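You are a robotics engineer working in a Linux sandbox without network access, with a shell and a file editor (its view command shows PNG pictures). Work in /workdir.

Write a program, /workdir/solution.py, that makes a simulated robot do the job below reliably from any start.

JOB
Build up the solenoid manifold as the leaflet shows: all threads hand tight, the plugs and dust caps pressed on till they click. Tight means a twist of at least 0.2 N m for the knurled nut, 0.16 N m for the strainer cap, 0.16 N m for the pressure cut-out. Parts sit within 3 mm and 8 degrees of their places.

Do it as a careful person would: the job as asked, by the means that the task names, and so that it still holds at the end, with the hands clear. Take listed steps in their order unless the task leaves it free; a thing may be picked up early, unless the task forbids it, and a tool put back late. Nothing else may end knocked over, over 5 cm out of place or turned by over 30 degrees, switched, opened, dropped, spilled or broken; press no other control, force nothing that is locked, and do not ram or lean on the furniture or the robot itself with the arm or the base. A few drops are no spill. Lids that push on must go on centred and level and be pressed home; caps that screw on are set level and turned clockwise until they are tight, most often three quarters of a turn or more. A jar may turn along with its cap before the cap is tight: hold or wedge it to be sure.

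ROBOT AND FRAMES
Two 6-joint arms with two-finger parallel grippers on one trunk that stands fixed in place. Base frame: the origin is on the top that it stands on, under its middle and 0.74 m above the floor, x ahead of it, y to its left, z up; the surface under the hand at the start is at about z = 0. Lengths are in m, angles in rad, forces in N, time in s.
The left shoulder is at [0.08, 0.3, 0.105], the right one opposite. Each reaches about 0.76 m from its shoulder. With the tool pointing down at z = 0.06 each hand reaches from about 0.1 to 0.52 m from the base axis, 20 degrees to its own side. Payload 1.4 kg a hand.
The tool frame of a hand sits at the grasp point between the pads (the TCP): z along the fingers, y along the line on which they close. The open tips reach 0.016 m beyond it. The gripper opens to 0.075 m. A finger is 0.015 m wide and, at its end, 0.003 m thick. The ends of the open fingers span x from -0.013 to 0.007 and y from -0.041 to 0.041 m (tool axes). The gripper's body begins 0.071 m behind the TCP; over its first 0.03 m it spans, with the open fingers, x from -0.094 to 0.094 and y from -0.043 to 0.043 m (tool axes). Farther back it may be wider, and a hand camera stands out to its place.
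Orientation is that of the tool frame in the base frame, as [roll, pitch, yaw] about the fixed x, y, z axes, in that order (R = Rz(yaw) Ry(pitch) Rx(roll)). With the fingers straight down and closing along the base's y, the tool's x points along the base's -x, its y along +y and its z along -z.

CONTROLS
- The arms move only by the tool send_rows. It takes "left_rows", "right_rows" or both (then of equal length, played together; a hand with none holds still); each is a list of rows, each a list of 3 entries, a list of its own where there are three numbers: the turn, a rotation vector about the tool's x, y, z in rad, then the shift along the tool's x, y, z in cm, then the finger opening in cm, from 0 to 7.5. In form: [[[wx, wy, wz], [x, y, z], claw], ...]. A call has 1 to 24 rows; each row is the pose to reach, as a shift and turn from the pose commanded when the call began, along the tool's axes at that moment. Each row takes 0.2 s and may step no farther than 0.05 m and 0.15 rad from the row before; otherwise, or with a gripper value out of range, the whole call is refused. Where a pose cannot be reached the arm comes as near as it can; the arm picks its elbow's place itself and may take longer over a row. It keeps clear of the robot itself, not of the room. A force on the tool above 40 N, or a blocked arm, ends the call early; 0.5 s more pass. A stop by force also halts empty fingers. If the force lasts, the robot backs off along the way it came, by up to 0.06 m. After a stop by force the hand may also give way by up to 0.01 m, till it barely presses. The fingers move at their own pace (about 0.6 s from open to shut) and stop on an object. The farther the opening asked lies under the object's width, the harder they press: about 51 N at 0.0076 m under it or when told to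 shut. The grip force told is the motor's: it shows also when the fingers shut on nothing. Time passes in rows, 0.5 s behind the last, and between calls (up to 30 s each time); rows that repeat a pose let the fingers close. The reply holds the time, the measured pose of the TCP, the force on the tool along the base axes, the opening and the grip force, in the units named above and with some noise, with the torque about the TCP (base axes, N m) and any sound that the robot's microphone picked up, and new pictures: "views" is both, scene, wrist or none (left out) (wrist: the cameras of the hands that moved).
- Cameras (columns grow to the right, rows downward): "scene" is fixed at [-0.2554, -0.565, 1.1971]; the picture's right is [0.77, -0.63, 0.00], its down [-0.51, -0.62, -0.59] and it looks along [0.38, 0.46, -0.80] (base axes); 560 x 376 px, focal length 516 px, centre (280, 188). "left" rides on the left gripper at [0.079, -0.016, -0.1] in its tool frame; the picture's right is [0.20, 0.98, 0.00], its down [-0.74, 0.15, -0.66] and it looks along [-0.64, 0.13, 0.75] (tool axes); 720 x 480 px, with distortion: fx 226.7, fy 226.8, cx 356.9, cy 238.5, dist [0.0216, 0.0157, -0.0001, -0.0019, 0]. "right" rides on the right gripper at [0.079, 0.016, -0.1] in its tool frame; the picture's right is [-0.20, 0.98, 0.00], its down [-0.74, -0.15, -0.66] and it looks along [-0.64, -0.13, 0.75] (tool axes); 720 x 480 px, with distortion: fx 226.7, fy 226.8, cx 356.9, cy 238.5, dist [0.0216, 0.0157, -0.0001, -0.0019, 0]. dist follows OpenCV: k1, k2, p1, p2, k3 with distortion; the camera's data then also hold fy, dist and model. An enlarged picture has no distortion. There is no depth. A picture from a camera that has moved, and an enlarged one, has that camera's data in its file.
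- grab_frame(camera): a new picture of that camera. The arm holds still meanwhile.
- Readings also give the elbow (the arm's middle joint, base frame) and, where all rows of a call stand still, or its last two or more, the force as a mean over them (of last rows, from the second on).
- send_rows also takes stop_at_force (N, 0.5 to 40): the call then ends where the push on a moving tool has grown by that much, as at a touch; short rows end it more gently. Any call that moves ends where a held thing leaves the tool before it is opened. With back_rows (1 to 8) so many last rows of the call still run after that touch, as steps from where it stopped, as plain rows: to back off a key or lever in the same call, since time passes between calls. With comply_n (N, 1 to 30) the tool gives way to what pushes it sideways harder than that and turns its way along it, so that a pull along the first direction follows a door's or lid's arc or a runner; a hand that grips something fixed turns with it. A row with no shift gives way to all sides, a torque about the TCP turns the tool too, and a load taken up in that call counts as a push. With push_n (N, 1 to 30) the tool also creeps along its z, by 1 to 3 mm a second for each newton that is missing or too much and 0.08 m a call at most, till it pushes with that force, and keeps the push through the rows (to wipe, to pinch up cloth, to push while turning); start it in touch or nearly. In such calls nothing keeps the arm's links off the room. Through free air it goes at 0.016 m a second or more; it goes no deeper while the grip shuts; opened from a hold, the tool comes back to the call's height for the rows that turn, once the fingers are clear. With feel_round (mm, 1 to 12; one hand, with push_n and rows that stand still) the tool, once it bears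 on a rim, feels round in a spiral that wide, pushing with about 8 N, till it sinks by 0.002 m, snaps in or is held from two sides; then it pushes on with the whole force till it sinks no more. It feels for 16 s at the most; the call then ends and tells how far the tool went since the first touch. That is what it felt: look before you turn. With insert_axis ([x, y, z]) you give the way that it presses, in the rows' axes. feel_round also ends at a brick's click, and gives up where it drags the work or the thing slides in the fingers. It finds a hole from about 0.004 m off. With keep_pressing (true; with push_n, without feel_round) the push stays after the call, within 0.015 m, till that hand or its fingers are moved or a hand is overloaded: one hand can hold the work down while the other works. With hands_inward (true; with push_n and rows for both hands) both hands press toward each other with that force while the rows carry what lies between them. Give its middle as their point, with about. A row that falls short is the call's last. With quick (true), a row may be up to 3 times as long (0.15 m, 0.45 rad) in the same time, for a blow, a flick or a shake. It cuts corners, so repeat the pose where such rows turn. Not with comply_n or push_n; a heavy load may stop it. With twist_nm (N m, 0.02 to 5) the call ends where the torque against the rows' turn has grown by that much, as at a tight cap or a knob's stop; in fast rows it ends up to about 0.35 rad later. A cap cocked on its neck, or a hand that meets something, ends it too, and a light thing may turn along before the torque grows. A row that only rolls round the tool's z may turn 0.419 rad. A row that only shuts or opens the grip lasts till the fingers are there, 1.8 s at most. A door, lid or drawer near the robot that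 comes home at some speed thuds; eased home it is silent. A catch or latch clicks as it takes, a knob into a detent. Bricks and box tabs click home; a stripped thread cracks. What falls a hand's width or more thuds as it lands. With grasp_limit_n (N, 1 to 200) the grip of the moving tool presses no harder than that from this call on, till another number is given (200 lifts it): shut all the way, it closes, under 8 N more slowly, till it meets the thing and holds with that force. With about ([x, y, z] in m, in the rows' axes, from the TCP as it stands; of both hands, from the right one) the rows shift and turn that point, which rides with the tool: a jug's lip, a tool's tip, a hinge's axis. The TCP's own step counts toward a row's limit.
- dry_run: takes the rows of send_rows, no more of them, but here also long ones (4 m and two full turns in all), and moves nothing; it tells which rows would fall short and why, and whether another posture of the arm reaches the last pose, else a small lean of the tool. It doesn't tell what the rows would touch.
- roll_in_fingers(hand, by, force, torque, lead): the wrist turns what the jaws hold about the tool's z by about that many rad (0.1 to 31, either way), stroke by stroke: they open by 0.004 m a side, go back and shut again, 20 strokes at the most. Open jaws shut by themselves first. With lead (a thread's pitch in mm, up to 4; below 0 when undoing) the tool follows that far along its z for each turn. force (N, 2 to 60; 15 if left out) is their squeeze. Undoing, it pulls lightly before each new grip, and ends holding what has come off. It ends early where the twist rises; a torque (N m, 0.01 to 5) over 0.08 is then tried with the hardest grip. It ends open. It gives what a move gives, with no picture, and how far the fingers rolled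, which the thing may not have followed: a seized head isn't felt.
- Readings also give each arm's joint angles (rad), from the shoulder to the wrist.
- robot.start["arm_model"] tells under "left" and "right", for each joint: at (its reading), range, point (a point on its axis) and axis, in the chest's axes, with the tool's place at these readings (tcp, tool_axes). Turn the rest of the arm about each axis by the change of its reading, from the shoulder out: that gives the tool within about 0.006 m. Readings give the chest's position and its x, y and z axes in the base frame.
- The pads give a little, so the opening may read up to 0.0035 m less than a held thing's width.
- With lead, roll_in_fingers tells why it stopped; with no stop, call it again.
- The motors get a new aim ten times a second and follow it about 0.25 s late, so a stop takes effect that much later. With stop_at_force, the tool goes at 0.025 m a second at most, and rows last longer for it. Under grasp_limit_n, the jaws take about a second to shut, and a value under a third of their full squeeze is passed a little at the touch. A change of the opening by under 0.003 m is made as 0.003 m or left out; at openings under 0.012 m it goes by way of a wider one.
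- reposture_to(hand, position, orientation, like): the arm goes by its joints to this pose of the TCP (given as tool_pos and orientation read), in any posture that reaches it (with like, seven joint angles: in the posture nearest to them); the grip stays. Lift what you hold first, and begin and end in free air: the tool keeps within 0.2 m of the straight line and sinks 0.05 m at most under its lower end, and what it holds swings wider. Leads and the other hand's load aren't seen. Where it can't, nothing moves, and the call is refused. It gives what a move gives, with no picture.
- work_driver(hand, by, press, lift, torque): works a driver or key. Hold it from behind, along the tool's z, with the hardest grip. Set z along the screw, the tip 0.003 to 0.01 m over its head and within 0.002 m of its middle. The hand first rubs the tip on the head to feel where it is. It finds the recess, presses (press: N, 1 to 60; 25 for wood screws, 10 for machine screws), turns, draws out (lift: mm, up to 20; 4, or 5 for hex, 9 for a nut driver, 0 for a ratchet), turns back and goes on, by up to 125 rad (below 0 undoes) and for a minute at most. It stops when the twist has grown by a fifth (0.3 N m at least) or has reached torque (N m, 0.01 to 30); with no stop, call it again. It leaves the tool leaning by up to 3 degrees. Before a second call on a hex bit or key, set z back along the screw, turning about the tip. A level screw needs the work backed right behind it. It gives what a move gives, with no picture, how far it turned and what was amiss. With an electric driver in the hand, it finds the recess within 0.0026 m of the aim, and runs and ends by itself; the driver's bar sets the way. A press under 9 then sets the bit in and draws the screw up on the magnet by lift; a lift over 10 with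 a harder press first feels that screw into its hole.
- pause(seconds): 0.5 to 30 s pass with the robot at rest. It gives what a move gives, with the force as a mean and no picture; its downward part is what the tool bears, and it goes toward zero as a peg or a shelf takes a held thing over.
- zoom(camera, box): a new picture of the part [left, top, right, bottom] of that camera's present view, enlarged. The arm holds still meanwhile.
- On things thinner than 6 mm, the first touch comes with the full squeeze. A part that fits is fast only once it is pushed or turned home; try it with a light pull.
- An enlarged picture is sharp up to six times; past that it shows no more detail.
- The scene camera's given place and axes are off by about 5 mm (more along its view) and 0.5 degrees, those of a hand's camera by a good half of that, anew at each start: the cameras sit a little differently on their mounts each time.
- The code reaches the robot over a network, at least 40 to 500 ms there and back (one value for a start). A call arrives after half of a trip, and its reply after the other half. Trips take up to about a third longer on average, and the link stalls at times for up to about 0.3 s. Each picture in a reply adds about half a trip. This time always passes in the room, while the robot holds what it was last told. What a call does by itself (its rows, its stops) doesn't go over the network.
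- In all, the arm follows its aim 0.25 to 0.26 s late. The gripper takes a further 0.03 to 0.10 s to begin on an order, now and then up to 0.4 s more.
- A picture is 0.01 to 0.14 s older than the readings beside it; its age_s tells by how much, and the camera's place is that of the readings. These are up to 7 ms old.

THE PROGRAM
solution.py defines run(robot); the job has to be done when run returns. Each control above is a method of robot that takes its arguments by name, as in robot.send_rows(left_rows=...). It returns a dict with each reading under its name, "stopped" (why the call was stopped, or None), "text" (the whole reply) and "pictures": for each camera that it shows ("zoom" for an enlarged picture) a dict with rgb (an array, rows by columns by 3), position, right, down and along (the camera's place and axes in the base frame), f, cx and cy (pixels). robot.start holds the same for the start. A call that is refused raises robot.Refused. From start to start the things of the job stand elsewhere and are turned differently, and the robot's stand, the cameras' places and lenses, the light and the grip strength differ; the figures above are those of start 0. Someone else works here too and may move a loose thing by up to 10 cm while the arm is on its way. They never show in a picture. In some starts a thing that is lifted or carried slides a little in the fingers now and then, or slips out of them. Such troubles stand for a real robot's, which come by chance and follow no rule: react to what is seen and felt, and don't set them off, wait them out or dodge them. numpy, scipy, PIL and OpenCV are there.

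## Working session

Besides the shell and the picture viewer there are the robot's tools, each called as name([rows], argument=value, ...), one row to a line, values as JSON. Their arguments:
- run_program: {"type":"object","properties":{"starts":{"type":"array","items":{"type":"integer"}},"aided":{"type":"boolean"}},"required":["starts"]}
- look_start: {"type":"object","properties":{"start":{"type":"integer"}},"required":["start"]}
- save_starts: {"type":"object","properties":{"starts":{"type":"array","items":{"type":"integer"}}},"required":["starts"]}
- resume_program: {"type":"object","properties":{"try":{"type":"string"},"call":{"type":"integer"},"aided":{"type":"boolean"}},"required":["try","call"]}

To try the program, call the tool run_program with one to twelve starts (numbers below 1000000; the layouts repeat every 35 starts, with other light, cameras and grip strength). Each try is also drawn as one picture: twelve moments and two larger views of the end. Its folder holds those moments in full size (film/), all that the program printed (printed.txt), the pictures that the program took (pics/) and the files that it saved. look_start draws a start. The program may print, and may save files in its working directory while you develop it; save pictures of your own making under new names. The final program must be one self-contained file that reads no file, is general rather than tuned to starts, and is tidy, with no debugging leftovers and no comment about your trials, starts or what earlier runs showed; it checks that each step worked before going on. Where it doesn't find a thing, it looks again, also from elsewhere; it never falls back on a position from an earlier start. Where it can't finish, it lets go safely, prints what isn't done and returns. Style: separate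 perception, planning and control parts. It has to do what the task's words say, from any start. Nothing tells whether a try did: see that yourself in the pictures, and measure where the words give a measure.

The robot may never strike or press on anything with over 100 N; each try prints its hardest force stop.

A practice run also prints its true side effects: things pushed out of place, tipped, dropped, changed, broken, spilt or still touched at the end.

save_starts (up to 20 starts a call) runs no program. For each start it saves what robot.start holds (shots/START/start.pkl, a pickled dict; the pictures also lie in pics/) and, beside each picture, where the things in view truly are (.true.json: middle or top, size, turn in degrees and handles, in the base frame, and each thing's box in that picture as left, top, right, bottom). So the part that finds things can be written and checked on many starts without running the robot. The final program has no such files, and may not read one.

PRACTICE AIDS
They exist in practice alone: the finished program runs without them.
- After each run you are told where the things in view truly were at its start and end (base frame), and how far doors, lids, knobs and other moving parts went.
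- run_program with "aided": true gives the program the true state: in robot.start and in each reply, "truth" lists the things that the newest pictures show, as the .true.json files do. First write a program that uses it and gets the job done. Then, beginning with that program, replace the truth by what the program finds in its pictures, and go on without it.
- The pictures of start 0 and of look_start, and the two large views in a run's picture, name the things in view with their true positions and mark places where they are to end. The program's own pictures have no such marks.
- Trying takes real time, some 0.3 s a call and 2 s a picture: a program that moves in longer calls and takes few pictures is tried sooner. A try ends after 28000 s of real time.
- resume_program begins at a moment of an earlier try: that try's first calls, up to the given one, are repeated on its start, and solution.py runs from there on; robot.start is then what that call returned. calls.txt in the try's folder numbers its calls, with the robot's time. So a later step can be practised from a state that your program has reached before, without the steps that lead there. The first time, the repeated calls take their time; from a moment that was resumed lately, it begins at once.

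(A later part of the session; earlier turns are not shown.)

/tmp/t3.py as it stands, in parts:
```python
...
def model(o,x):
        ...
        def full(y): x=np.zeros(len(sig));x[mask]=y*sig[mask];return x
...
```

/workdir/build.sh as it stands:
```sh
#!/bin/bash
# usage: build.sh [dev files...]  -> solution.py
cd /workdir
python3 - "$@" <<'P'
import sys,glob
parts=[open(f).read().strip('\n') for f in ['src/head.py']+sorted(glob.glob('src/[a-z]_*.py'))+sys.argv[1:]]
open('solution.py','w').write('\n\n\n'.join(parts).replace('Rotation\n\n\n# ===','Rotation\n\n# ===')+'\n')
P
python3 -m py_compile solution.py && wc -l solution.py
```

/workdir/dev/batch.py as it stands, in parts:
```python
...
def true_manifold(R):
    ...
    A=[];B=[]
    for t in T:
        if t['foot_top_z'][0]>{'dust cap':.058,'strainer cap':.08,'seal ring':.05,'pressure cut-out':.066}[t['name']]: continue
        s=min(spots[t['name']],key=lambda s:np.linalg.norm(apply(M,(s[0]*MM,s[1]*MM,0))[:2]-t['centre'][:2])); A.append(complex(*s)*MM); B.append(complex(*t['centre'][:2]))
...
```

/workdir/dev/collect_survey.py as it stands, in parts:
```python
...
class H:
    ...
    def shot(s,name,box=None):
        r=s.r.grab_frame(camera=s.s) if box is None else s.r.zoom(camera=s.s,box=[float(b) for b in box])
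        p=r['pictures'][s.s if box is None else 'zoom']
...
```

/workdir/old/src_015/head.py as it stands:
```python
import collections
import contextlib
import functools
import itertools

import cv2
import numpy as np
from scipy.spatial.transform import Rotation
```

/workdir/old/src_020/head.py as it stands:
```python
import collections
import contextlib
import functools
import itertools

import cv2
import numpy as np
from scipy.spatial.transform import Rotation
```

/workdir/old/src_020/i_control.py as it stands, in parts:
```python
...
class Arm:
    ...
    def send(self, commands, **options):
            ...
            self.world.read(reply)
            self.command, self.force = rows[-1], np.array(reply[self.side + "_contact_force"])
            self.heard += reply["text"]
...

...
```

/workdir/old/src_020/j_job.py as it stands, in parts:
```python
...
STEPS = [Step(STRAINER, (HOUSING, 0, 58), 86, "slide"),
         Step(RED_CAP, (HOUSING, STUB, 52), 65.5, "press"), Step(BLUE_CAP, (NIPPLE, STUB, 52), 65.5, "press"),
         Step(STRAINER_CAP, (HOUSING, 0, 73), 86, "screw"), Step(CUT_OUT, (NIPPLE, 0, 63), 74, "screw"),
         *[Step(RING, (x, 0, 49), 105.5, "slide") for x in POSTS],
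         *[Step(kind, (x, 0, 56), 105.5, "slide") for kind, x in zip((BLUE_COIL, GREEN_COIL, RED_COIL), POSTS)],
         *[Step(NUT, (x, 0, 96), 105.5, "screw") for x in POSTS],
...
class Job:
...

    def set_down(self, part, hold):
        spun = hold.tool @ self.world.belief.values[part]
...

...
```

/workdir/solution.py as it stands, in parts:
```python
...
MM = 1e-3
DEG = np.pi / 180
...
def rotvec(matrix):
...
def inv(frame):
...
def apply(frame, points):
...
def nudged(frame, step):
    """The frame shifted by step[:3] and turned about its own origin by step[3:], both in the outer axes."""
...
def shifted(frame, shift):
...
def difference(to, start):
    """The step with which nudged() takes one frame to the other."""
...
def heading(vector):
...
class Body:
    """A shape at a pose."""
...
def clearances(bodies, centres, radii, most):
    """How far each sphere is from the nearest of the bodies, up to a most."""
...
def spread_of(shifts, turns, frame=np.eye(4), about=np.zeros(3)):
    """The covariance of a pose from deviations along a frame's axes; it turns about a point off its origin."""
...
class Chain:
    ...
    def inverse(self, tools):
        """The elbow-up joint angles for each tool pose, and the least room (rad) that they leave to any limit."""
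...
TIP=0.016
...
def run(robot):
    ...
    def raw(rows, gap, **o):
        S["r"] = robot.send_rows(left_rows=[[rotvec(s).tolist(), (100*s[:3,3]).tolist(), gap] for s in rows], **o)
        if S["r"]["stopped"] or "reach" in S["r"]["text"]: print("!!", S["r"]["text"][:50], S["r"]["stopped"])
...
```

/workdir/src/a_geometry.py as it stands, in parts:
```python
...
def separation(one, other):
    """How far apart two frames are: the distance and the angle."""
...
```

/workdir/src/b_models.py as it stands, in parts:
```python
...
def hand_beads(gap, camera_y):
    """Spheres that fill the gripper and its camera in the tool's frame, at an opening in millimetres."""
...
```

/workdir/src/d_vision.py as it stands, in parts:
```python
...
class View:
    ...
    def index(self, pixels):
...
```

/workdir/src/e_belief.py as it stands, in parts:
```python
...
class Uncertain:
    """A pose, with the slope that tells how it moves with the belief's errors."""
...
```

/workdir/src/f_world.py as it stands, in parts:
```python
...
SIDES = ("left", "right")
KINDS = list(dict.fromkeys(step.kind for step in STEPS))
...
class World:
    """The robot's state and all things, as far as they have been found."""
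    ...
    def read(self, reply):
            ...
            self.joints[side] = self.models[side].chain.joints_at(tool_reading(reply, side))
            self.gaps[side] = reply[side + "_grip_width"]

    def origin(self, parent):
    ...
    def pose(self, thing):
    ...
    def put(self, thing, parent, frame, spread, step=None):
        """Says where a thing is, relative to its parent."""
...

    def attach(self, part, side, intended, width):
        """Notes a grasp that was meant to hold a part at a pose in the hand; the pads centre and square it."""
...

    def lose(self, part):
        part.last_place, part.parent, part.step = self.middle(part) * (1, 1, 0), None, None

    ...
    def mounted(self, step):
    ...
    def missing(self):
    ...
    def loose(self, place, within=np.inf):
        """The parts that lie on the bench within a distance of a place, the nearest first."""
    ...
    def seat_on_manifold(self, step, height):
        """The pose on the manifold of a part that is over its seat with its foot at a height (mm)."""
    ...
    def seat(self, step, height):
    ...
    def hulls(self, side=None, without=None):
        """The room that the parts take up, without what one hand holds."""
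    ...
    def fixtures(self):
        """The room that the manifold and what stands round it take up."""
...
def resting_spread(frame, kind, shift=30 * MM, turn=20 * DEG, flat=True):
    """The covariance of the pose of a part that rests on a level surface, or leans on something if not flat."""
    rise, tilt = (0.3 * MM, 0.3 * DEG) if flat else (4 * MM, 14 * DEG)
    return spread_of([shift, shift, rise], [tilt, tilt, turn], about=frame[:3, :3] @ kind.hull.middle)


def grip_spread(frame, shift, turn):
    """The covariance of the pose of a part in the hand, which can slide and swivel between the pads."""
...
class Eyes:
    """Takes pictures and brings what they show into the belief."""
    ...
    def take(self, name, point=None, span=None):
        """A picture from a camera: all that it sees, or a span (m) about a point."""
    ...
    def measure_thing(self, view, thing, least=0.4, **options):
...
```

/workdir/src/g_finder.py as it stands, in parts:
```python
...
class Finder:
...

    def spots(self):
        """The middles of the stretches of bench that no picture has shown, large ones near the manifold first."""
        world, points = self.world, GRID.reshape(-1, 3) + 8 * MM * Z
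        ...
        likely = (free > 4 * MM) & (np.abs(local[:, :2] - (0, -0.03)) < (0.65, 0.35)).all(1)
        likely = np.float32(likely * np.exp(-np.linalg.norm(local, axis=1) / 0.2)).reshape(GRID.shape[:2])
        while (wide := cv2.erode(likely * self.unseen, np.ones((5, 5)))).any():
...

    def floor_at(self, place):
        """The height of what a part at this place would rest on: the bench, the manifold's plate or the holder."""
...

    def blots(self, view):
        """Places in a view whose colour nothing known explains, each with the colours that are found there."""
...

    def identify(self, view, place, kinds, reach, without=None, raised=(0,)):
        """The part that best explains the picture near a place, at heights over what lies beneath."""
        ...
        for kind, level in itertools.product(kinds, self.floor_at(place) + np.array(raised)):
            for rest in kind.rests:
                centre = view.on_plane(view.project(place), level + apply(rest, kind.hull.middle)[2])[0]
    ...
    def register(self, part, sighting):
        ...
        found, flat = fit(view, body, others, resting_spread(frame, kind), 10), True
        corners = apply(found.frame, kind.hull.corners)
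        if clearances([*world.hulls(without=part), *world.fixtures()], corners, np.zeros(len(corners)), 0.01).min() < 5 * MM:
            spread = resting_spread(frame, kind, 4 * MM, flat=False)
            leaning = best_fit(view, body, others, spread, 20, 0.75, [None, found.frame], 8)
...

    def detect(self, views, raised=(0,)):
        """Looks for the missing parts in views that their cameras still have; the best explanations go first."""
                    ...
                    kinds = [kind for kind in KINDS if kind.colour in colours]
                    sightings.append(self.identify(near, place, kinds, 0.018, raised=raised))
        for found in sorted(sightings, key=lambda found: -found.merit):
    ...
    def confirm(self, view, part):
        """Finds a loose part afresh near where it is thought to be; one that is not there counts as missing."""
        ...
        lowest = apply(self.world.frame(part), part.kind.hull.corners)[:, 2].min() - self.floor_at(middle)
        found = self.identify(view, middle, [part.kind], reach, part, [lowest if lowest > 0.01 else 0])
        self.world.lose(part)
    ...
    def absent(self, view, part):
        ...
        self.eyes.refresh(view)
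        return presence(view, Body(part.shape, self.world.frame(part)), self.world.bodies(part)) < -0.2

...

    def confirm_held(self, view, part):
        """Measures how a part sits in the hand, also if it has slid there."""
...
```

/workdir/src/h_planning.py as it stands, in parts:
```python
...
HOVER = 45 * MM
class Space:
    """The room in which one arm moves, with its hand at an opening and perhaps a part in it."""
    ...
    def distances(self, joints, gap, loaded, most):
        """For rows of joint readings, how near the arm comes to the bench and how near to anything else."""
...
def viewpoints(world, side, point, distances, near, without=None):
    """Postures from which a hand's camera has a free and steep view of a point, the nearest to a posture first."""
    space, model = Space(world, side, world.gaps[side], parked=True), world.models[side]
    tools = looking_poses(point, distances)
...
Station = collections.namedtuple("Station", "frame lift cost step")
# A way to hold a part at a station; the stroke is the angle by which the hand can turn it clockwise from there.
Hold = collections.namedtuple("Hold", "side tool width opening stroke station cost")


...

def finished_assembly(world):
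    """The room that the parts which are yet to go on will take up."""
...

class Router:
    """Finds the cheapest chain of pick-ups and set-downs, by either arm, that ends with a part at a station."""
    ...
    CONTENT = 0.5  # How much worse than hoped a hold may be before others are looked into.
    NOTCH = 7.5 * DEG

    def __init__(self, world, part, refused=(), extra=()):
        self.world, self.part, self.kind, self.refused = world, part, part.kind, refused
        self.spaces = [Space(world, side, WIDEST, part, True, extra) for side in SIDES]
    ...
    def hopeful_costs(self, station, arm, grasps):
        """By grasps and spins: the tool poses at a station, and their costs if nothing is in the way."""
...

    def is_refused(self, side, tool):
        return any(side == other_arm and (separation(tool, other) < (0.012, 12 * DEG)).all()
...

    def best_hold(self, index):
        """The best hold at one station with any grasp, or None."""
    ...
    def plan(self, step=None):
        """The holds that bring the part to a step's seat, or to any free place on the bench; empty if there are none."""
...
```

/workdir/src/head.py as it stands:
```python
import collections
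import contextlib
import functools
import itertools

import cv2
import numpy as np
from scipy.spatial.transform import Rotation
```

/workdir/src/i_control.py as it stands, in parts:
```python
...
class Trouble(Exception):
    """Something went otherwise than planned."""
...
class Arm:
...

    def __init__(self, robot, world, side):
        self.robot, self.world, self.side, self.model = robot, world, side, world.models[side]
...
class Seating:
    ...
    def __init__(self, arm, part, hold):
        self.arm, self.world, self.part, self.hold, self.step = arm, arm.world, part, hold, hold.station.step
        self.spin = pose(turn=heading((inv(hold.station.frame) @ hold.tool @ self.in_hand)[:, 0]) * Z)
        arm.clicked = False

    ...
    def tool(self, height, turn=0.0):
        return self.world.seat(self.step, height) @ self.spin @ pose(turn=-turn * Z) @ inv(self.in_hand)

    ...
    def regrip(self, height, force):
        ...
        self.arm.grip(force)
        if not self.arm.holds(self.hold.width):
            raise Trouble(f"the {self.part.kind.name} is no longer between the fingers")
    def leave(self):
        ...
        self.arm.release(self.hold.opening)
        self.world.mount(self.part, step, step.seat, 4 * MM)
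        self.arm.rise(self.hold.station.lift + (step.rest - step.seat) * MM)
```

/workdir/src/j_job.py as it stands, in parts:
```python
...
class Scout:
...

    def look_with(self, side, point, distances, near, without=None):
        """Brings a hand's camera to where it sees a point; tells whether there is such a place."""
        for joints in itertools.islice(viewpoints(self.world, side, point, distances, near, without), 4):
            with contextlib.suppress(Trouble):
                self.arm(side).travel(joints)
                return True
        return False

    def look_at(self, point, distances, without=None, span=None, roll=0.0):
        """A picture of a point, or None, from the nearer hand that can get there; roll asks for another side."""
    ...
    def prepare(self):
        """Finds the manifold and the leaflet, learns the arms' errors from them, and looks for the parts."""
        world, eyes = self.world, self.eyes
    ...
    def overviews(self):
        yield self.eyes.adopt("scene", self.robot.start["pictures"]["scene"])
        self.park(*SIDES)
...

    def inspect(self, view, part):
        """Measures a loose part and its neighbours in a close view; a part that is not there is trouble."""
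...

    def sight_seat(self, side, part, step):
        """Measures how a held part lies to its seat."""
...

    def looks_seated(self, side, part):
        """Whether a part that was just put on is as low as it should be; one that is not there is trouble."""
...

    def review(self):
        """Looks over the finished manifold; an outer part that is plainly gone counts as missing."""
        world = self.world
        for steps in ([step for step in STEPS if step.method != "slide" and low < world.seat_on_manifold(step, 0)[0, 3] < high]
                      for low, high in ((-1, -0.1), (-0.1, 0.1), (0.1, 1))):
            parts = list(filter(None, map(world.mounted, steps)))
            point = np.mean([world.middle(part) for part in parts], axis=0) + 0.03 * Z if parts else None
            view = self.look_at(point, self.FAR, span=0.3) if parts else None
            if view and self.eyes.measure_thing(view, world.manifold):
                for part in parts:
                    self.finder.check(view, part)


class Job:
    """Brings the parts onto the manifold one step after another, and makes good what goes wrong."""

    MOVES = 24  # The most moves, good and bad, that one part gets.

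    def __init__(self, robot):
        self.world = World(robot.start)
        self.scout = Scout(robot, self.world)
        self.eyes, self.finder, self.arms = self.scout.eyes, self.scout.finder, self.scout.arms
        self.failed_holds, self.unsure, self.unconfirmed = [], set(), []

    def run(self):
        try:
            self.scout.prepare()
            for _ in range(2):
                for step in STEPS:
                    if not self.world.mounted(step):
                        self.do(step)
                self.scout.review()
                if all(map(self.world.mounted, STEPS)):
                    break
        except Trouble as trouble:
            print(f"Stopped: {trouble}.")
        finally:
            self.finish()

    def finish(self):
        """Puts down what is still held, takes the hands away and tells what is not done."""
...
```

```bash
cd /workdir && python3 - <<'P'
import sys; sys.path.insert(0,'tools'); from sub import *
f='src/j_job.py'
between(f,'    def look_with(','    def look_at(','''    def look_with(self, side, point, distances, near, without=None):
        """Brings an empty hand's camera to where it sees a point; tells whether there is such a place."""
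        for joints in itertools.islice(viewpoints(self.world, side, point, distances, near, without), 4):
            with contextlib.suppress(Trouble):
                self.arm(side).travel(joints, WIDEST)
                return True
        return False

''')
between(f,'    def inspect(','    def sight_seat(','''    def inspect(self, part, hold=None):
        """Measures a loose part and its neighbours from close by, if it can with the hand that is to take it."""
        world, middle = self.world, self.world.middle(part)
        if hold and self.look_with(hold.side, middle, self.NEAR, self.arms[hold.side].joints_for(hold.tool)[0], part):
            view = self.eyes.take(hold.side, middle, 0.16)
        else:
            view = self.look_at(middle, self.NEAR + self.FAR, part, 0.16)
        if view and not self.finder.confirm(view, part):
            raise Trouble(f"the {part.kind.name} is not where it was")
        for other in world.loose(middle, 0.08) if view else ():
            if other is not part:
                self.finder.check(view, other)
        if view and world.missing():
            self.finder.detect([view])

''')
between(f,'    def sight_seat(','    def looks_seated(','''    def sight_held(self, side, part, step):
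        """Measures how a part sits in the hand, and how it lies to a step's seat; tells whether it was seen."""
        world, eyes = self.world, self.eyes
        view = eyes.take(side, world.middle(part), 0.18)
        if step:
            eyes.measure_thing(view, world.manifold)
            if step.base and world.mounted(step.base):
                eyes.measure_thing(view, world.mounted(step.base))
        return self.finder.confirm_held(view, part)

''')
between(f,'    def review(',None,'''    def review(self):
        """Looks over the finished manifold; an outer part that is plainly gone counts as missing."""
        world = self.world
        for x in (HOUSING, 0, NIPPLE):
            view = self.look_at(apply(world.frame(world.manifold), np.array([x, 0, 120]) * MM), self.NEAR, span=0.3)
            if view and self.eyes.measure_thing(view, world.manifold):
                for part in world.parts:
                    if part.step and part.step.method != "slide":
                        self.finder.check(view, part)


class Handler:
    """Moves parts about, one grasp, carry or set-down at a time, and plans anew after each."""

    def __init__(self, scout):
        self.scout, self.world, self.eyes, self.arms = scout, scout.world, scout.eyes, scout.arms
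        self.failed_holds = []

    @contextlib.contextmanager
    def trying(self, hold):
        """The arm for a hold, which is noted if it leads to trouble."""
        try:
            yield self.scout.arm(hold.side)
        except Trouble:
            self.failed_holds.append(hold)
            raise

    def next_hold(self, part, step):
        holds = Router(self.world, part, self.failed_holds).plan(step)
        if not holds and self.failed_holds:
            holds = Router(self.world, part).plan(step)
        if not holds:
            if step:
                self.make_room(part, step)
            raise Trouble(f"no hand can get at the {part.kind.name} and bring it to its place")
        return holds[0]

    def bring(self, part, step):
        """Makes one move toward a step's seat or, with no step, a free place; gives the hold once the part is there."""
        hold = self.next_hold(part, step)
        if part.parent == "bench":
            self.scout.inspect(part, hold)
            hold = self.next_hold(part, step)
            self.grasp(part, hold)
            self.arms[hold.side].rise(HOVER)
            return None
        if part.parent == "manifold":
            self.grasp(part, hold)
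        elif not self.carry(part, hold):
            return None
        elif not hold.station.step:
            self.set_down(part, hold)
        return hold if hold.station.step is step else None

    def grasp(self, part, hold):
        """Comes down on a part, with a last look from just over it, and grips it."""
        world, lift = self.world, hold.station.lift

        def aim(height):
            return shifted(world.frame(part) @ hold.spin @ hold.grasp.frame, height * Z)

        with self.trying(hold) as arm:
            top = apply(world.frame(part), part.kind.hull.corners)[:, 2].max()
            clear = np.clip(top + 7 * MM - apply(aim(0), TIP * Z)[2], 15 * MM, lift)
            arm.travel(arm.joints_for(aim(lift))[0], hold.opening)
            for height in (lift, clear):
                planned = world.middle(part)
                self.scout.finder.check(self.eyes.take(arm.side, planned, 0.14), part)
                if part.parent is None or np.linalg.norm(world.middle(part) - planned) > 6 * MM:
                    raise Trouble(f"the {part.kind.name} has moved")
                arm.settle(aim(clear), 1.5 * MM, tries=2)
            try:
                arm.settle(aim(3 * MM), 1.5 * MM, 0.008, 1)
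                if arm.tool[2, 3] > aim(7 * MM)[2, 3]:
                    raise Trouble(f"the fingers do not get down beside the {part.kind.name}")
                arm.settle(aim(0), 0.7 * MM, 0.004, 2)
                arm.grip(part.kind.squeeze)
                if not arm.holds(hold.grasp.width):
                    raise Trouble(f"the {part.kind.name} was not gripped well")
            except Trouble:
                arm.release(hold.opening)
                arm.rise(lift)
                raise
            world.attach(part, hold)

    def carry(self, part, hold):
        """Takes a held part to over a station; tells whether it still sits in the hand as planned."""
        world, step = self.world, hold.station.step
        with self.trying(hold) as arm:
            arm.travel(arm.joints_for(shifted(hold.tool, hold.station.lift * Z))[0])
            if step:
                self.eyes.measure_thing(self.eyes.take(arm.side), world.manifold, retries=4)
                if step.base and world.mounted(step.base):
                    world.mount(world.mounted(step.base), step.base, 1 * MM)
            if not self.scout.sight_held(arm.side, part, step) and step and len(self.failed_holds) < 2:
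                raise Trouble(f"the {part.kind.name} is not to be seen in the hand")
        return (separation(world.belief.values[part], inv(hold.grasp.frame)) < (3 * MM, 5 * DEG)).all()

    def set_down(self, part, hold):
        frame = hold.station.frame
        tool = frame @ hold.spin @ inv(self.world.belief.values[part])
        with self.trying(hold) as arm:
            arm.settle(shifted(tool, 6 * MM * Z), 1.2 * MM, 0.008, 2)
            if arm.tool[2, 3] > tool[2, 3] + 11 * MM:
                arm.rise(HOVER)
                raise Trouble(f"something lies where the {part.kind.name} was to go")
            arm.glide(shifted(tool, -2 * MM * Z), 0.003)
            arm.release(hold.opening)
            self.world.put(part, "bench", frame, resting_spread(frame, part.kind, 3 * MM, 5 * DEG))
            arm.rise(HOVER)

    def fit_on(self, part, hold):
        """Puts a held part on its seat, fastens it and lets go; tells whether it felt or sounded home."""
        step = hold.station.step
        with self.trying(hold) as arm:
            seating = Seating(arm, part, hold)
            try:
                if seating.height > step.mouth + 3:
                    seating.hover(6, 1 * MM)
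                    self.scout.sight_held(arm.side, part, step)
                    seating.hover(3, 0.5 * MM)
                    seating.lower(max(step.mouth - 6, step.rest))
                    self.scout.sight_held(arm.side, part, step)
                seating.lower(step.rest)
            except Trouble:
                arm.rise(max(step.mouth + 10 - seating.height, 5) * MM)
                raise
            try:
                home = step.method == "slide" or (seating.screw() if step.method == "screw" else seating.press())
            finally:
                seating.leave()
            return home or (step.method == "press" and seating.poke())

    def take_stock(self):
        """Notices a part that has left a hand, and looks for what has newly gone missing."""
        world = self.world
        for side, arm in self.arms.items():
            if part := world.held(side):
                arm.grip(part.kind.squeeze)
                if arm.holds(part.grasp_width):
                    return
                world.lose(part)
        long_gone = sum(part.last_place is None for part in world.missing())
        if len(world.missing()) > long_gone:
            self.scout.search(lambda: len(world.missing()) <= long_gone)
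            for part in world.missing():
                part.last_place = None

    def clear(self, part):
        """Takes a part to a free place on the bench."""
        for _ in range(6):
            with contextlib.suppress(Trouble):
                self.take_stock()
                if part.parent is None or self.bring(part, None):
                    return

    def empty_hands(self):
        for part in filter(None, map(self.world.held, SIDES)):
            self.clear(part)

    def make_room(self, part, step):
        """For a part that cannot be brought to its seat: looks closer, then moves away what lies next to either."""
        world = self.world
        self.empty_hands()
        if part.parent == "bench":
            self.scout.inspect(part)
        if part.parent and not Router(world, part).plan(step):
            for other in world.loose(world.middle(part), 0.1) + world.loose(world.seat(step, 0)[:3, 3], 0.1):
                if other is not part and Router(world, other).best_hold(0):
                    self.clear(other)
                    break

    def clear_ahead(self, step):
        """Moves away loose parts near a step's seat that the parts which go on before them would wall in."""
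        world = self.world
        for part in world.loose(world.seat(step, 0)[:3, 3], 0.11):
            last = max(number for number, other in enumerate(STEPS) if other.kind is part.kind)
            coming = [Body(other.kind.hull, world.seat(other, other.seat))
                      for other in STEPS[:last] if not world.mounted(other)]
            if part.parent == "bench" and coming:
                now, later = (Router(world, part, extra=extra).best_hold(0) for extra in ((), coming))
                if now and (not later or later.cost > now.cost + 1):
                    self.clear(part)


class Job:
    """Takes the steps in their order, makes sure of each, and makes good what goes wrong."""

    MOVES = 24  # The most moves, good and bad, that one part gets.

    def __init__(self, robot):
        self.world = World(robot.start)
        self.scout = Scout(robot, self.world)
        self.handler, self.unconfirmed = Handler(self.scout), []

    def build(self):
        self.scout.prepare()
        for _ in range(2):
            for step in STEPS:
                if not self.world.mounted(step) and not self.do(step):
                    self.unconfirmed.append(step)
            self.scout.review()
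            if all(map(self.world.mounted, STEPS)):
                break

    def do(self, step):
        """Puts one part on; tells whether it is known to be home."""
        handler, fittings, troubles = self.handler, 0, []
        handler.failed_holds = []
        handler.clear_ahead(step)
        for _ in range(self.MOVES):
            part = self.choose(step)
            try:
                if hold := handler.bring(part, step):
                    felt = handler.fit_on(part, hold)
                    seen, fittings = self.scout.looks_seated(hold.side, part), fittings + 1
                    if felt and (seen or fittings > 1):
                        return True
                    if fittings >= 3:
                        break
            except Trouble as trouble:
                troubles.append(trouble)
                if len(troubles) % 2 == 0:
                    handler.empty_hands()
        if not self.world.mounted(step):
            raise troubles[-1] if troubles else Trouble(f"the {step.kind.name} did not reach its seat")
        return False

    def choose(self, step):
        """The part to go on with: one that is in a hand or on the seat, else the nearest of its kind."""
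        world = self.world

        def stock():
            begun = filter(None, [*map(world.held, SIDES), world.mounted(step)])
            return [part for part in (*begun, *world.loose(world.seat(step, 0)[:3, 3])) if part.kind is step.kind]

        with contextlib.suppress(Trouble):
            self.handler.take_stock()
        if any(part and part.kind is not step.kind for part in map(world.held, SIDES)):
            raise Trouble("a part cannot be put down")
        if not stock():
            self.scout.search(stock, thorough=True)
        if not stock():
            raise Trouble(f"no {step.kind.name} is to be found")
        return stock()[0]

    def finish(self):
        """Puts down what is still held, takes the hands away and tells what is not done."""
        self.handler.empty_hands()
        for side, arm in self.scout.arms.items():
            with contextlib.suppress(Trouble):
                if part := self.world.held(side):
                    arm.release(WIDEST)
                    self.world.lose(part)
                self.scout.park(side)
        for number, step in enumerate(STEPS, 1):
            if not self.world.mounted(step):
                print(f"Not done: part {number}, the {step.kind.name}.")
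            elif step in self.unconfirmed:
                print(f"Not known to be home: part {number}, the {step.kind.name}.")


def run(robot):
    job = Job(robot)
    try:
        job.build()
    except Trouble as trouble:
        print(f"Gave up: {trouble}.")
    finally:
        job.finish()
''')

f='src/h_planning.py'
sub(f,'''    space, model = Space(world, side, world.gaps[side], parked=True), world.models[side]''','''    space, model = Space(world, side, WIDEST, parked=True), world.models[side]''')
sub(f,'''# A way to hold a part at a station; the stroke is the angle by which the hand can turn it clockwise from there.
Hold = collections.namedtuple("Hold", "side tool width opening stroke station cost")
''','''

class Hold(collections.namedtuple("Hold", "side station grasp spin opening stroke cost")):
    """A way to hold a part at a station; the stroke is the angle by which the hand can turn it clockwise from there."""

    @property
    def tool(self):
        return self.station.frame @ self.spin @ self.grasp.frame
''')
between(f,'def finished_assembly(','class Router','')
sub(f,'''    NOTCH = 7.5 * DEG
''','''    NOTCH, LONGEST_STROKE = 7.5 * DEG, 2.75
''')
sub(f,'refused=(), extra=()):\n        self.world, self.part, self.kind, self.refused = world, part, part.kind, refused','failed=(), extra=()):\n        self.world, self.part, self.kind, self.failed = world, part, part.kind, failed')
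between(f,'    def is_refused(','    def best_hold(','''    def failed_twice(self, side, tool):
        return sum(side == hold.side and (separation(tool, hold.tool) < (0.012, 12 * DEG)).all() for hold in self.failed) > 1

    def check(self, index, arm, grasp):
        """The best hold with a grasp at a station, now with regard to what is in the way."""
        station, space, width = self.stations[index], self.spaces[arm], self.grasps[grasp].width
        tools, costs = (values[0] for values in self.hopeful_costs(station, arm, [grasp]))
        best = Hold(SIDES[arm], station, self.grasps[grasp], None, WIDEST, 0, np.inf)
        if station.step and station.step.method == "screw":
            return self.for_turning(best, space, costs.min())
        for spin in np.argsort(costs):
            if costs[spin] >= best.cost:
                break
            tool = tools[spin]
            if self.failed_twice(best.side, tool):
                continue
            heights = np.linspace(0, station.lift, 5)
            joints = space.model.inverse(np.array([shifted(tool, height * Z) for height in heights]))[0]
            shut = space.distances(joints[:1], width - 3 * MM, False, 0.012)[1][0] if station.step else np.inf
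            for play in (4 * MM,) if station.step else (9 * MM, 5 * MM, 3 * MM):
                opening = min(width + 2 * play, WIDEST)
                above, apart = (values.min() for values in space.distances(joints, opening, False, 0.012))
                fingers = hand_beads(round(opening / MM), space.model.camera_y)
                own = clearances([Body(self.kind.hull, station.frame)], apply(tool, fingers[:, :3]), fingers[:, 3], 0.01)
                if above < 0.5 * MM or own.min() < 0 or shut < 0.3 * MM:
                    break
                cost = costs[spin] + 3 * (1 - min(apart, play + 2 * MM, 10 * MM) / (10 * MM)) ** 2 + 0.6 * MM / above
                if apart > 0.5 * MM and cost < best.cost:
                    best = best._replace(spin=self.kind.spins[spin], opening=opening, cost=cost)
                if apart > play:
                    break
        return best

    def for_turning(self, hold, space, cost):
        """The hold from which the hand can make the longest clockwise stroke."""
        station, opening = hold.station, hold.grasp.width + 8 * MM
        spins = np.array([pose(turn=-angle * Z) for angle in np.arange(0, 2 * np.pi - 0.01, self.NOTCH)])
        tools, free = station.frame @ spins @ hold.grasp.frame, np.full(len(spins), np.isfinite(cost))
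        for height in ((station.step.seat - station.step.rest - 2) * MM, station.lift):
            joints, room = space.model.inverse(pose(height * Z) @ tools)
            free &= (room > 0.025) & (np.abs(joints[:, 5]) < 1.9)
            if free.any():
                free[free] = space.distances(joints[free], opening, False, 0.012)[1] > 4 * MM
        strokes = np.array([0 if self.failed_twice(hold.side, tool) else (np.roll(free, -k).argmin() - 1) * self.NOTCH
                            for k, tool in enumerate(tools)]).clip(0, self.LONGEST_STROKE)
        best = (strokes - 0.05 * np.abs(joints[:, 5])).argmax()
        if strokes[best] < 0.35:
            return hold
        return hold._replace(spin=spins[best], opening=opening, stroke=strokes[best],
                             cost=cost + 0.5 + 1.2 / strokes[best] ** 2)

''')

f='src/i_control.py'
sub(f,'''        self.spin = pose(turn=heading((inv(hold.station.frame) @ hold.tool @ self.in_hand)[:, 0]) * Z)
''','')
sub(f,'@ self.spin @','@ self.hold.spin @')
sub(f,'self.hold.width','self.hold.grasp.width')
sub(f,'self.world.mount(self.part, step, step.seat, 4 * MM)','self.world.mount(self.part, step, 4 * MM)')

f='src/f_world.py'
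between(f,'    def attach(','    def lose(','''    def attach(self, part, hold):
        """Notes that a hand has gripped a part; the pads centre and square it."""
        deviation = self.origin(hold.side).inverse() @ self.pose(part) @ Uncertain(hold.spin @ hold.grasp.frame)
        free = np.array([1, 0, 1, 0, 1, 0])
        held = Uncertain(nudged(np.eye(4), free * difference(deviation.frame, np.eye(4))),
                         free[:, None] * deviation.slope) @ Uncertain(inv(hold.grasp.frame))
        part.parent, part.step, part.grasp_width = hold.side, None, hold.grasp.width
        self.belief.put(part, held.frame, grip_spread(held.frame, 0.7 * MM, 2 * DEG), held.slope)

    def mount(self, part, step, doubt):
        """Notes that a part is on a step's seat, with a doubt (m) about its height."""
        spread = spread_of([0.6 * MM, 0.6 * MM, doubt], np.array([1, 1, 0.3 if part.kind.turned else 3]) * DEG)
        self.put(part, "manifold", self.seat_on_manifold(step, step.seat), spread, step)

''')
sub(f,'''    return spread_of([shift, shift, rise], [tilt, tilt, turn], about=frame[:3, :3] @ kind.hull.middle)''','''    turns = [tilt, tilt, turn]
    if kind.turned:
        turns[2 if abs(frame[2, 2]) > 0.7 else 0] = 0.3 * DEG
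    return spread_of([shift, shift, rise], turns, pose(turn=heading(frame[:, 2]) * Z), frame[:3, :3] @ kind.hull.middle)''')

f='src/g_finder.py'
sub(f,'''    def spots(self):
        """The middles of the stretches of bench that no picture has shown, large ones near the manifold first."""''','''    def spots(self, centre):
        """The middles of the stretches of bench that no picture has shown, large ones near a centre first."""''')
sub(f,'np.exp(-np.linalg.norm(local, axis=1) / 0.2))','np.exp(-np.linalg.norm(points - centre, axis=1) / 0.2))')
sub(f,'''    def blots(self''','''    def crowded(self, points, without, within):
        """Whether any of the points is that near to something which a part could lean or lie on."""
        bodies = [*self.world.hulls(without=without), *self.world.fixtures()]
        return clearances(bodies, points, np.zeros(len(points)), within).min() < within

    def blots(self''')
between(f,'    def identify(','''            for rest in kind.rests:''','''    def identify(self, view, place, kinds, reach, without=None, perched=False):
        """The part that best explains the picture near a place; a perched one may lie on top of something."""
        others, sightings = self.world.bodies(without), []
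        levels = [0, 0.015, 0.03, 0.045] if perched and self.crowded(place[None], without, 0.04) else [0]
        for kind, level in itertools.product(kinds, self.floor_at(place) + np.array(levels)):
''')
between(f,'        corners = apply(found.frame','''            spread = resting_spread(frame, kind, 4''','''        if self.crowded(apply(found.frame, kind.hull.corners), part, 5 * MM):
''')
sub(f,'def detect(self, views, raised=(0,)):','def detect(self, views, perched=False):')
sub(f,'raised=raised','perched=perched')
sub(f,'[lowest if lowest > 0.01 else 0])','lowest > 0.01)')
sub(f,'''    def confirm_held(''','''    def confirm_mounted(self, view, part):
        """Measures a part on its seat, or higher up where it may have stuck."""
        world, step = self.world, part.step
        self.eyes.measure_thing(view, world.manifold)
        if self.eyes.measure_thing(view, part, 0.45, retries=6):
            return True
        world.mount(part, step, 30 * MM)
        starts = [world.seat(step, height) for height in np.arange(step.seat, step.mouth + 5, 6)]
        if self.eyes.measure_thing(view, part, 0.55, starts=starts):
            return True
        world.mount(part, step, 4 * MM)
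        return False

    def confirm_held(''')
P
cat > dev/logging_layer.py <<'P'

# ---- development logging ----
import pickle, time, traceback, builtins, os
np.set_printoptions(precision=4, suppress=True, linewidth=200)
_LOG = open("log.txt", "w", buffering=1)
_REC, _FITS, _SNAPS, _SIGHTS = [], [], [], []
def say(*a): _LOG.write(" ".join(str(x) for x in a) + "\n")
def print(*a, **k): say("##", *a); builtins.print(*a, **k)
def mmdeg(d): return " ".join("%.1f" % a for a in np.r_[d[:3] / MM, d[3:] / DEG])
def name_of(shape):
    return next((k.name for k in KINDS if k.shape is shape), "manifold" if shape is MANIFOLD else "leaflet" if shape is LEAFLET else "fingers")
class Spy:
    def __init__(s, robot): s.r, s.start, s.n, s.clock, s.truth = robot, robot.start, 0, 0, []
    def __getattr__(s, name):
        f = getattr(s.r, name)
        if name == "Refused": return f
        def call(**kw):
            r = f(**kw); s.n += 1; s.clock = r.get("clock", s.clock)
            _REC.append((name, kw, {k: v for k, v in r.items() if k != "pictures"},
                         {c: {k: v for k, v in p.items() if k != "rgb"} for c, p in (r.get("pictures") or {}).items()}))
            if r.get("truth"): s.truth = r["truth"].get("things", []) if isinstance(r["truth"], dict) else r["truth"]
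            side = "left" if "left_rows" in kw or kw.get("hand") == "left" else "right"
            if name not in ("zoom", "grab_frame", "dry_run"):
                extra = [l for l in r["text"].split("\n") if l.strip() and not l.lstrip().startswith(("left_", "right_", "clock", "chest", "left joints", "right joints", "stopped"))]
                say("[%d %.0fs]" % (s.n, s.clock), name[:4], side[0], len(kw.get(side + "_rows", [])), {k: v for k, v in kw.items() if "rows" not in k} or "",
                    "gap %.1f" % (r[side + "_grip_width"] * 1000), "g", r[side + "_finger_force"], "F", r[side + "_contact_force"], "T", r[side + "_torque"], (r["stopped"] or "")[:90], " / ".join(extra)[:300])
            else: say("[%d]" % s.n, name, kw.get("camera"))
            return r
        return call
def snapshot(world):
    return dict(joints=dict(world.joints), gaps=dict(world.gaps), values={k: v.copy() for k, v in world.belief.values.items() if not isinstance(k, Thing)},
        things=[(name_of(t.shape), t.parent, world.frame(t)) for t in (world.manifold, world.leaflet, *world.parts) if t.parent])
def _note(self, view, shape, best, step, surprise):
    say("    fit", view.name, name_of(shape), "q%.2f n%d s%.1f |" % (best.quality, best.count, surprise), mmdeg(step))
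    _FITS.append(dict(call=view.call, camera=view.camera, wood=view.wood, shape=name_of(shape), frame=best.frame, quality=best.quality, count=best.count, surprise=surprise, name=view.name, step=step,
        information=best.information, **{**snapshot(self.world), "all_joints": dict(self.world.joints), "joints": view.joints}))
Eyes.note = _note
def _wrap(cls, name, before=None, after=None):
    f = getattr(cls, name)
    def g(self, *a, **k):
        if before: before(self, *a, **k)
        t = time.process_time(); r = f(self, *a, **k)
        if after: after(self, r, time.process_time() - t, *a, **k)
        return r
    setattr(cls, name, g)
def _adopted(self, view, t, *a, **k):
    view.call = self.robot.n; _SNAPS.append(dict(call=view.call, name=view.name, camera=view.camera, wood=view.wood, **snapshot(self.world)))
_wrap(Eyes, "adopt", after=_adopted)
def _identified(self, f, t, view, place, *a, **k):
    say("    cand", view.call, (place[:2] * 1000).round(), f.kind.name, "up", f.frame[2, :3].round() + 0, "m%.0f q%.2f sh%.2f cpu %.1f" % (f.merit, f.quality, f.shown, t))
    _SIGHTS.append(dict(call=view.call, place=place, kind=f.kind.name, frame=f.frame, merit=f.merit, quality=f.quality, shown=f.shown))
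_wrap(Finder, "identify", after=_identified)
_presence = presence
def presence(view, body, others):
    p = _presence(view, body, others); say("    presence", name_of(body.shape), "%.2f" % p); return p
_wrap(Arm, "glide", after=lambda self, r, t, tool, *a, **k: say("    miss", mmdeg(difference(self.tool, tool))))
_wrap(Arm, "travel", after=lambda self, r, t, goal, *a, **k: say("    arrive", ((self.joints - goal) * 1000).round(), "cpu %.1f" % t))
def _hold(h): return "%s(%.3f %.3f) t%d o%.0f c%.1f" % (h.side[0], *h.tool[:2, 3], np.arccos(-h.tool[2, 2].clip(-1, 1)) / DEG * np.sign(h.tool[2, 0]), (h.opening - h.grasp.width) * 500, h.cost) + (" s%.1f" % h.stroke if h.stroke else "")
_wrap(Router, "plan", after=lambda self, H, t, *a, **k: say("  plan", self.kind.name, "cpu %.1f" % t, " | ".join(map(_hold, H))))
for _c, _n in [(Scout, "inspect"), (Scout, "looks_seated")] + [(Handler, n) for n in ("grasp", "carry", "set_down", "fit_on", "clear", "make_room")]:
    _wrap(_c, _n, before=lambda self, *a, _n=_n, **k: (lambda part: say("==", _n, part.kind.name, part.parent and (self.world.middle(part) * 1000).round(1), "%.0fs" % self.eyes.robot.clock))(next(x for x in a if isinstance(x, Thing))))
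_wrap(Scout, "search", before=lambda self, *a, **k: say("== search", k, [p.kind.name for p in self.world.missing()]), after=lambda self, r, t, *a, **k: say("== searched; missing", [p.kind.name for p in self.world.missing()]))
def truth_near(robot, point):
    T = [t for t in robot.truth if "centre" in t and np.linalg.norm((np.array(t["centre"]) - point)[:2]) < 0.025 and t["centre"][2] > 0.03]
    return " ; ".join("%s %s y%s t%s %s" % (t["name"], t["centre"], t["yaw"], t["tilt"], t["foot_top_z"]) for t in T[-9:])
def _at(self, tag):
    f = inv(self.world.seat(self.step, 0)) @ self.arm.tool @ self.in_hand
    say("    AT", tag, (f[:3, 3] / MM).round(1), "tilt", (f[:2, 2] / DEG).round(1), "turn %.2f" % self.turn)
for _n in ("hover", "lower", "stir", "press", "stroke", "regrip", "poke"):
    _wrap(Seating, _n, before=(lambda self, *a, **k: _at(self, "caught")) if _n == "stir" else None, after=None if _n == "poke" else lambda self, r, t, *a, _n=_n, **k: _at(self, "%s %s" % (_n, "" if r is None else r)))
def _seated(self, r, t, side, part):
    f = self.world.belief.values[part]
    say("  SEATED", part.kind.name, r, (f[:3, 3] / MM).round(1), (rotvec(f) / DEG).round(1), "sd %.1f" % (np.sqrt(self.world.belief.spread(self.world.belief.pose(part))[2, 2]) / MM), "TRUTH", truth_near(self.robot, self.world.middle(part)))
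_wrap(Scout, "looks_seated", after=_seated)
_wrap(Job, "do", before=lambda self, step: say("#### step", STEPS.index(step) + 1, step.kind.name, "%.0fs" % self.scout.robot.clock), after=lambda self, r, t, step: (say("#### done", step.kind.name, r, "cpu %.0f" % t), dump(self)))
_wrap(Trouble, "__init__", before=lambda self, *a: say("!! TROUBLE", str(a[0])[:100], "<", " < ".join(f.name for f in traceback.extract_stack()[::-1] if f.name not in ("g", "<lambda>"))[:110]))
def dump(job):
    pickle.dump(dict(start=job.scout.robot.start, calls=_REC, fits=_FITS, snaps=_SNAPS, sights=_SIGHTS, end=snapshot(job.world)), open("rec.pkl", "wb"))
def run(robot):
    job = Job(Spy(robot))
    try:
        try: job.build()
        except Trouble as trouble: print(f"Gave up: {trouble}.")
        finally: job.finish()
    except Exception: print(traceback.format_exc()[-700:])
    print("end %.0fs cpu %.0f" % (job.scout.robot.clock, time.process_time())); dump(job)
P
./build.sh dev/logging_layer.py; python3 -m pyflakes solution.py 2>&1 | head; awk 'length>125' src/*.py | wc -l
```

```text
2457 solution.py
python3.13: No module named pyflakes
1
```

```bash
cd /workdir && ls -la . src dev tools && cat build.sh && wc -l src/*.py
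```

```text
.:
total 184
drwxr-xr-x 11 agent agent   4096 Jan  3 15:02 .
drwxr-xr-x 22 root  root    4096 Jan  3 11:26 ..
drwxr-xr-x  2 agent agent   4096 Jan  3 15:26 __pycache__
-rwxr-xr-x  1 agent agent    384 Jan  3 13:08 build.sh
drwxr-xr-x  2 agent agent   4096 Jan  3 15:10 dev
drwxr-xr-x  4 agent agent   4096 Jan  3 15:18 old
drwxr-xr-x  2 agent agent   4096 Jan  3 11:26 pics
drwxr-xr-x 28 agent agent   4096 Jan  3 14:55 runs
drwxr-xr-x 22 agent agent   4096 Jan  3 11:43 shots
-rw-r--r--  1 agent agent 131840 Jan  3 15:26 solution.py
drwxr-xr-x  2 agent agent   4096 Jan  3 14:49 src
drwxr-xr-x  3 agent agent   4096 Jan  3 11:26 start0
drwxr-xr-x  2 agent agent   4096 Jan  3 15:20 tools

dev:
total 147396
drwxr-xr-x  2 agent agent     4096 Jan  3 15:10 .
drwxr-xr-x 11 agent agent     4096 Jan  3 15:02 ..
-rw-r--r--  1 agent agent     1743 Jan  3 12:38 MP.pkl
-rw-r--r--  1 agent agent     1774 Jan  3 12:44 PP.pkl
-rw-r--r--  1 agent agent     4280 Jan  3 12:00 ba.py
-rw-r--r--  1 agent agent     4146 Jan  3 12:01 ba006.pkl
-rw-r--r--  1 agent agent     3282 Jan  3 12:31 ba1.py
-rw-r--r--  1 agent agent     2891 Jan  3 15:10 batch.py
-rw-r--r--  1 agent agent      851 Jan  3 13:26 cmdfit.py
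-rw-r--r--  1 agent agent      428 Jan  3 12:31 col0.py
-rw-r--r--  1 agent agent    15786 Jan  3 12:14 collect_survey.py
-rw-r--r--  1 agent agent     1603 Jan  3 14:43 colours.py
-rw-r--r--  1 agent agent     2370 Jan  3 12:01 common0.py
-rw-r--r--  1 agent agent     3201 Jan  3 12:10 common1.py
-rw-r--r--  1 agent agent     3054 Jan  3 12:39 err.pkl
-rw-r--r--  1 agent agent      436 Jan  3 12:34 err0.py
-rw-r--r--  1 agent agent     1327 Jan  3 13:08 exp1.py
-rw-r--r--  1 agent agent     6353 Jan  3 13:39 exp2.py
-rw-r--r--  1 agent agent    26763 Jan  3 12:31 fing.pkl
-rw-r--r--  1 agent agent     1956 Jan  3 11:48 kin0.py
-rw-r--r--  1 agent agent      252 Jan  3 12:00 lib0.py
-rw-r--r--  1 agent agent      328 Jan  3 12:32 lib1.py
-rw-r--r--  1 agent agent      271 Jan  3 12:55 lib2.py
-rw-r--r--  1 agent agent     7219 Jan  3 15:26 logging_layer.py
-rw-r--r--  1 agent agent     2162 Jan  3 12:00 man0.py
-rw-r--r--  1 agent agent     3289 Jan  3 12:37 man1.py
-rw-r--r--  1 agent agent     3362 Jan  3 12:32 manifolds.pkl
-rw-r--r--  1 agent agent     2432 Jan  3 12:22 parts0.py
-rw-r--r--  1 agent agent     1996 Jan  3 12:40 parts1.py
-rw-r--r--  1 agent agent     1549 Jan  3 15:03 refit.py
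-rw-r--r--  1 agent agent     1035 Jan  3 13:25 rl.py
-rw-r--r--  1 agent agent     1682 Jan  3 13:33 sysid.py
-rw-r--r--  1 agent agent 77463478 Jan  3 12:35 views.pkl
-rw-r--r--  1 agent agent 73276557 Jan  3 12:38 views2.pkl
-rw-r--r--  1 agent agent     4930 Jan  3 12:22 vis0.py

src:
total 156
drwxr-xr-x  2 agent agent  4096 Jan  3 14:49 .
drwxr-xr-x 11 agent agent  4096 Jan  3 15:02 ..
-rw-r--r--  1 agent agent  9676 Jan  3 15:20 a_geometry.py
-rw-r--r--  1 agent agent 14333 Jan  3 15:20 b_models.py
-rw-r--r--  1 agent agent  4341 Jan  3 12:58 c_kinematics.py
-rw-r--r--  1 agent agent 14676 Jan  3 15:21 d_vision.py
-rw-r--r--  1 agent agent  7565 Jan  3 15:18 e_belief.py
-rw-r--r--  1 agent agent 14886 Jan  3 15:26 f_world.py
-rw-r--r--  1 agent agent  9634 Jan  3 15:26 g_finder.py
-rw-r--r--  1 agent agent 17497 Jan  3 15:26 h_planning.py
-rw-r--r--  1 agent agent   148 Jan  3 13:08 head.py
-rw-r--r--  1 agent agent 12776 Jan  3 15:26 i_control.py
-rw-r--r--  1 agent agent 19070 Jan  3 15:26 j_job.py

tools:
total 28
drwxr-xr-x  2 agent agent 4096 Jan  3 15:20 .
drwxr-xr-x 11 agent agent 4096 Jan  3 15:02 ..
-rw-r--r--  1 agent agent  573 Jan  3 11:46 mont.py
-rwxr-xr-x  1 agent agent  364 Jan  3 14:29 ops.sh
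-rwxr-xr-x  1 agent agent  355 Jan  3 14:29 ops2.sh
-rw-r--r--  1 agent agent  372 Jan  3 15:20 sub.py
-rw-r--r--  1 agent agent  669 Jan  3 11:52 view.py
#!/bin/bash
# usage: build.sh [dev files...]  -> solution.py
cd /workdir
python3 - "$@" <<'P'
import sys,glob
parts=[open(f).read().strip('\n') for f in ['src/head.py']+sorted(glob.glob('src/[a-z]_*.py'))+sys.argv[1:]]
open('solution.py','w').write('\n\n\n'.join(parts).replace('Rotation\n\n\n# ===','Rotation\n\n# ===')+'\n')
P
python3 -m py_compile solution.py && wc -l solution.py
   222 src/a_geometry.py
   224 src/b_models.py
    79 src/c_kinematics.py
   256 src/d_vision.py
   136 src/e_belief.py
   294 src/f_world.py
   158 src/g_finder.py
   299 src/h_planning.py
     9 src/head.py
   266 src/i_control.py
   409 src/j_job.py
  2352 total
```

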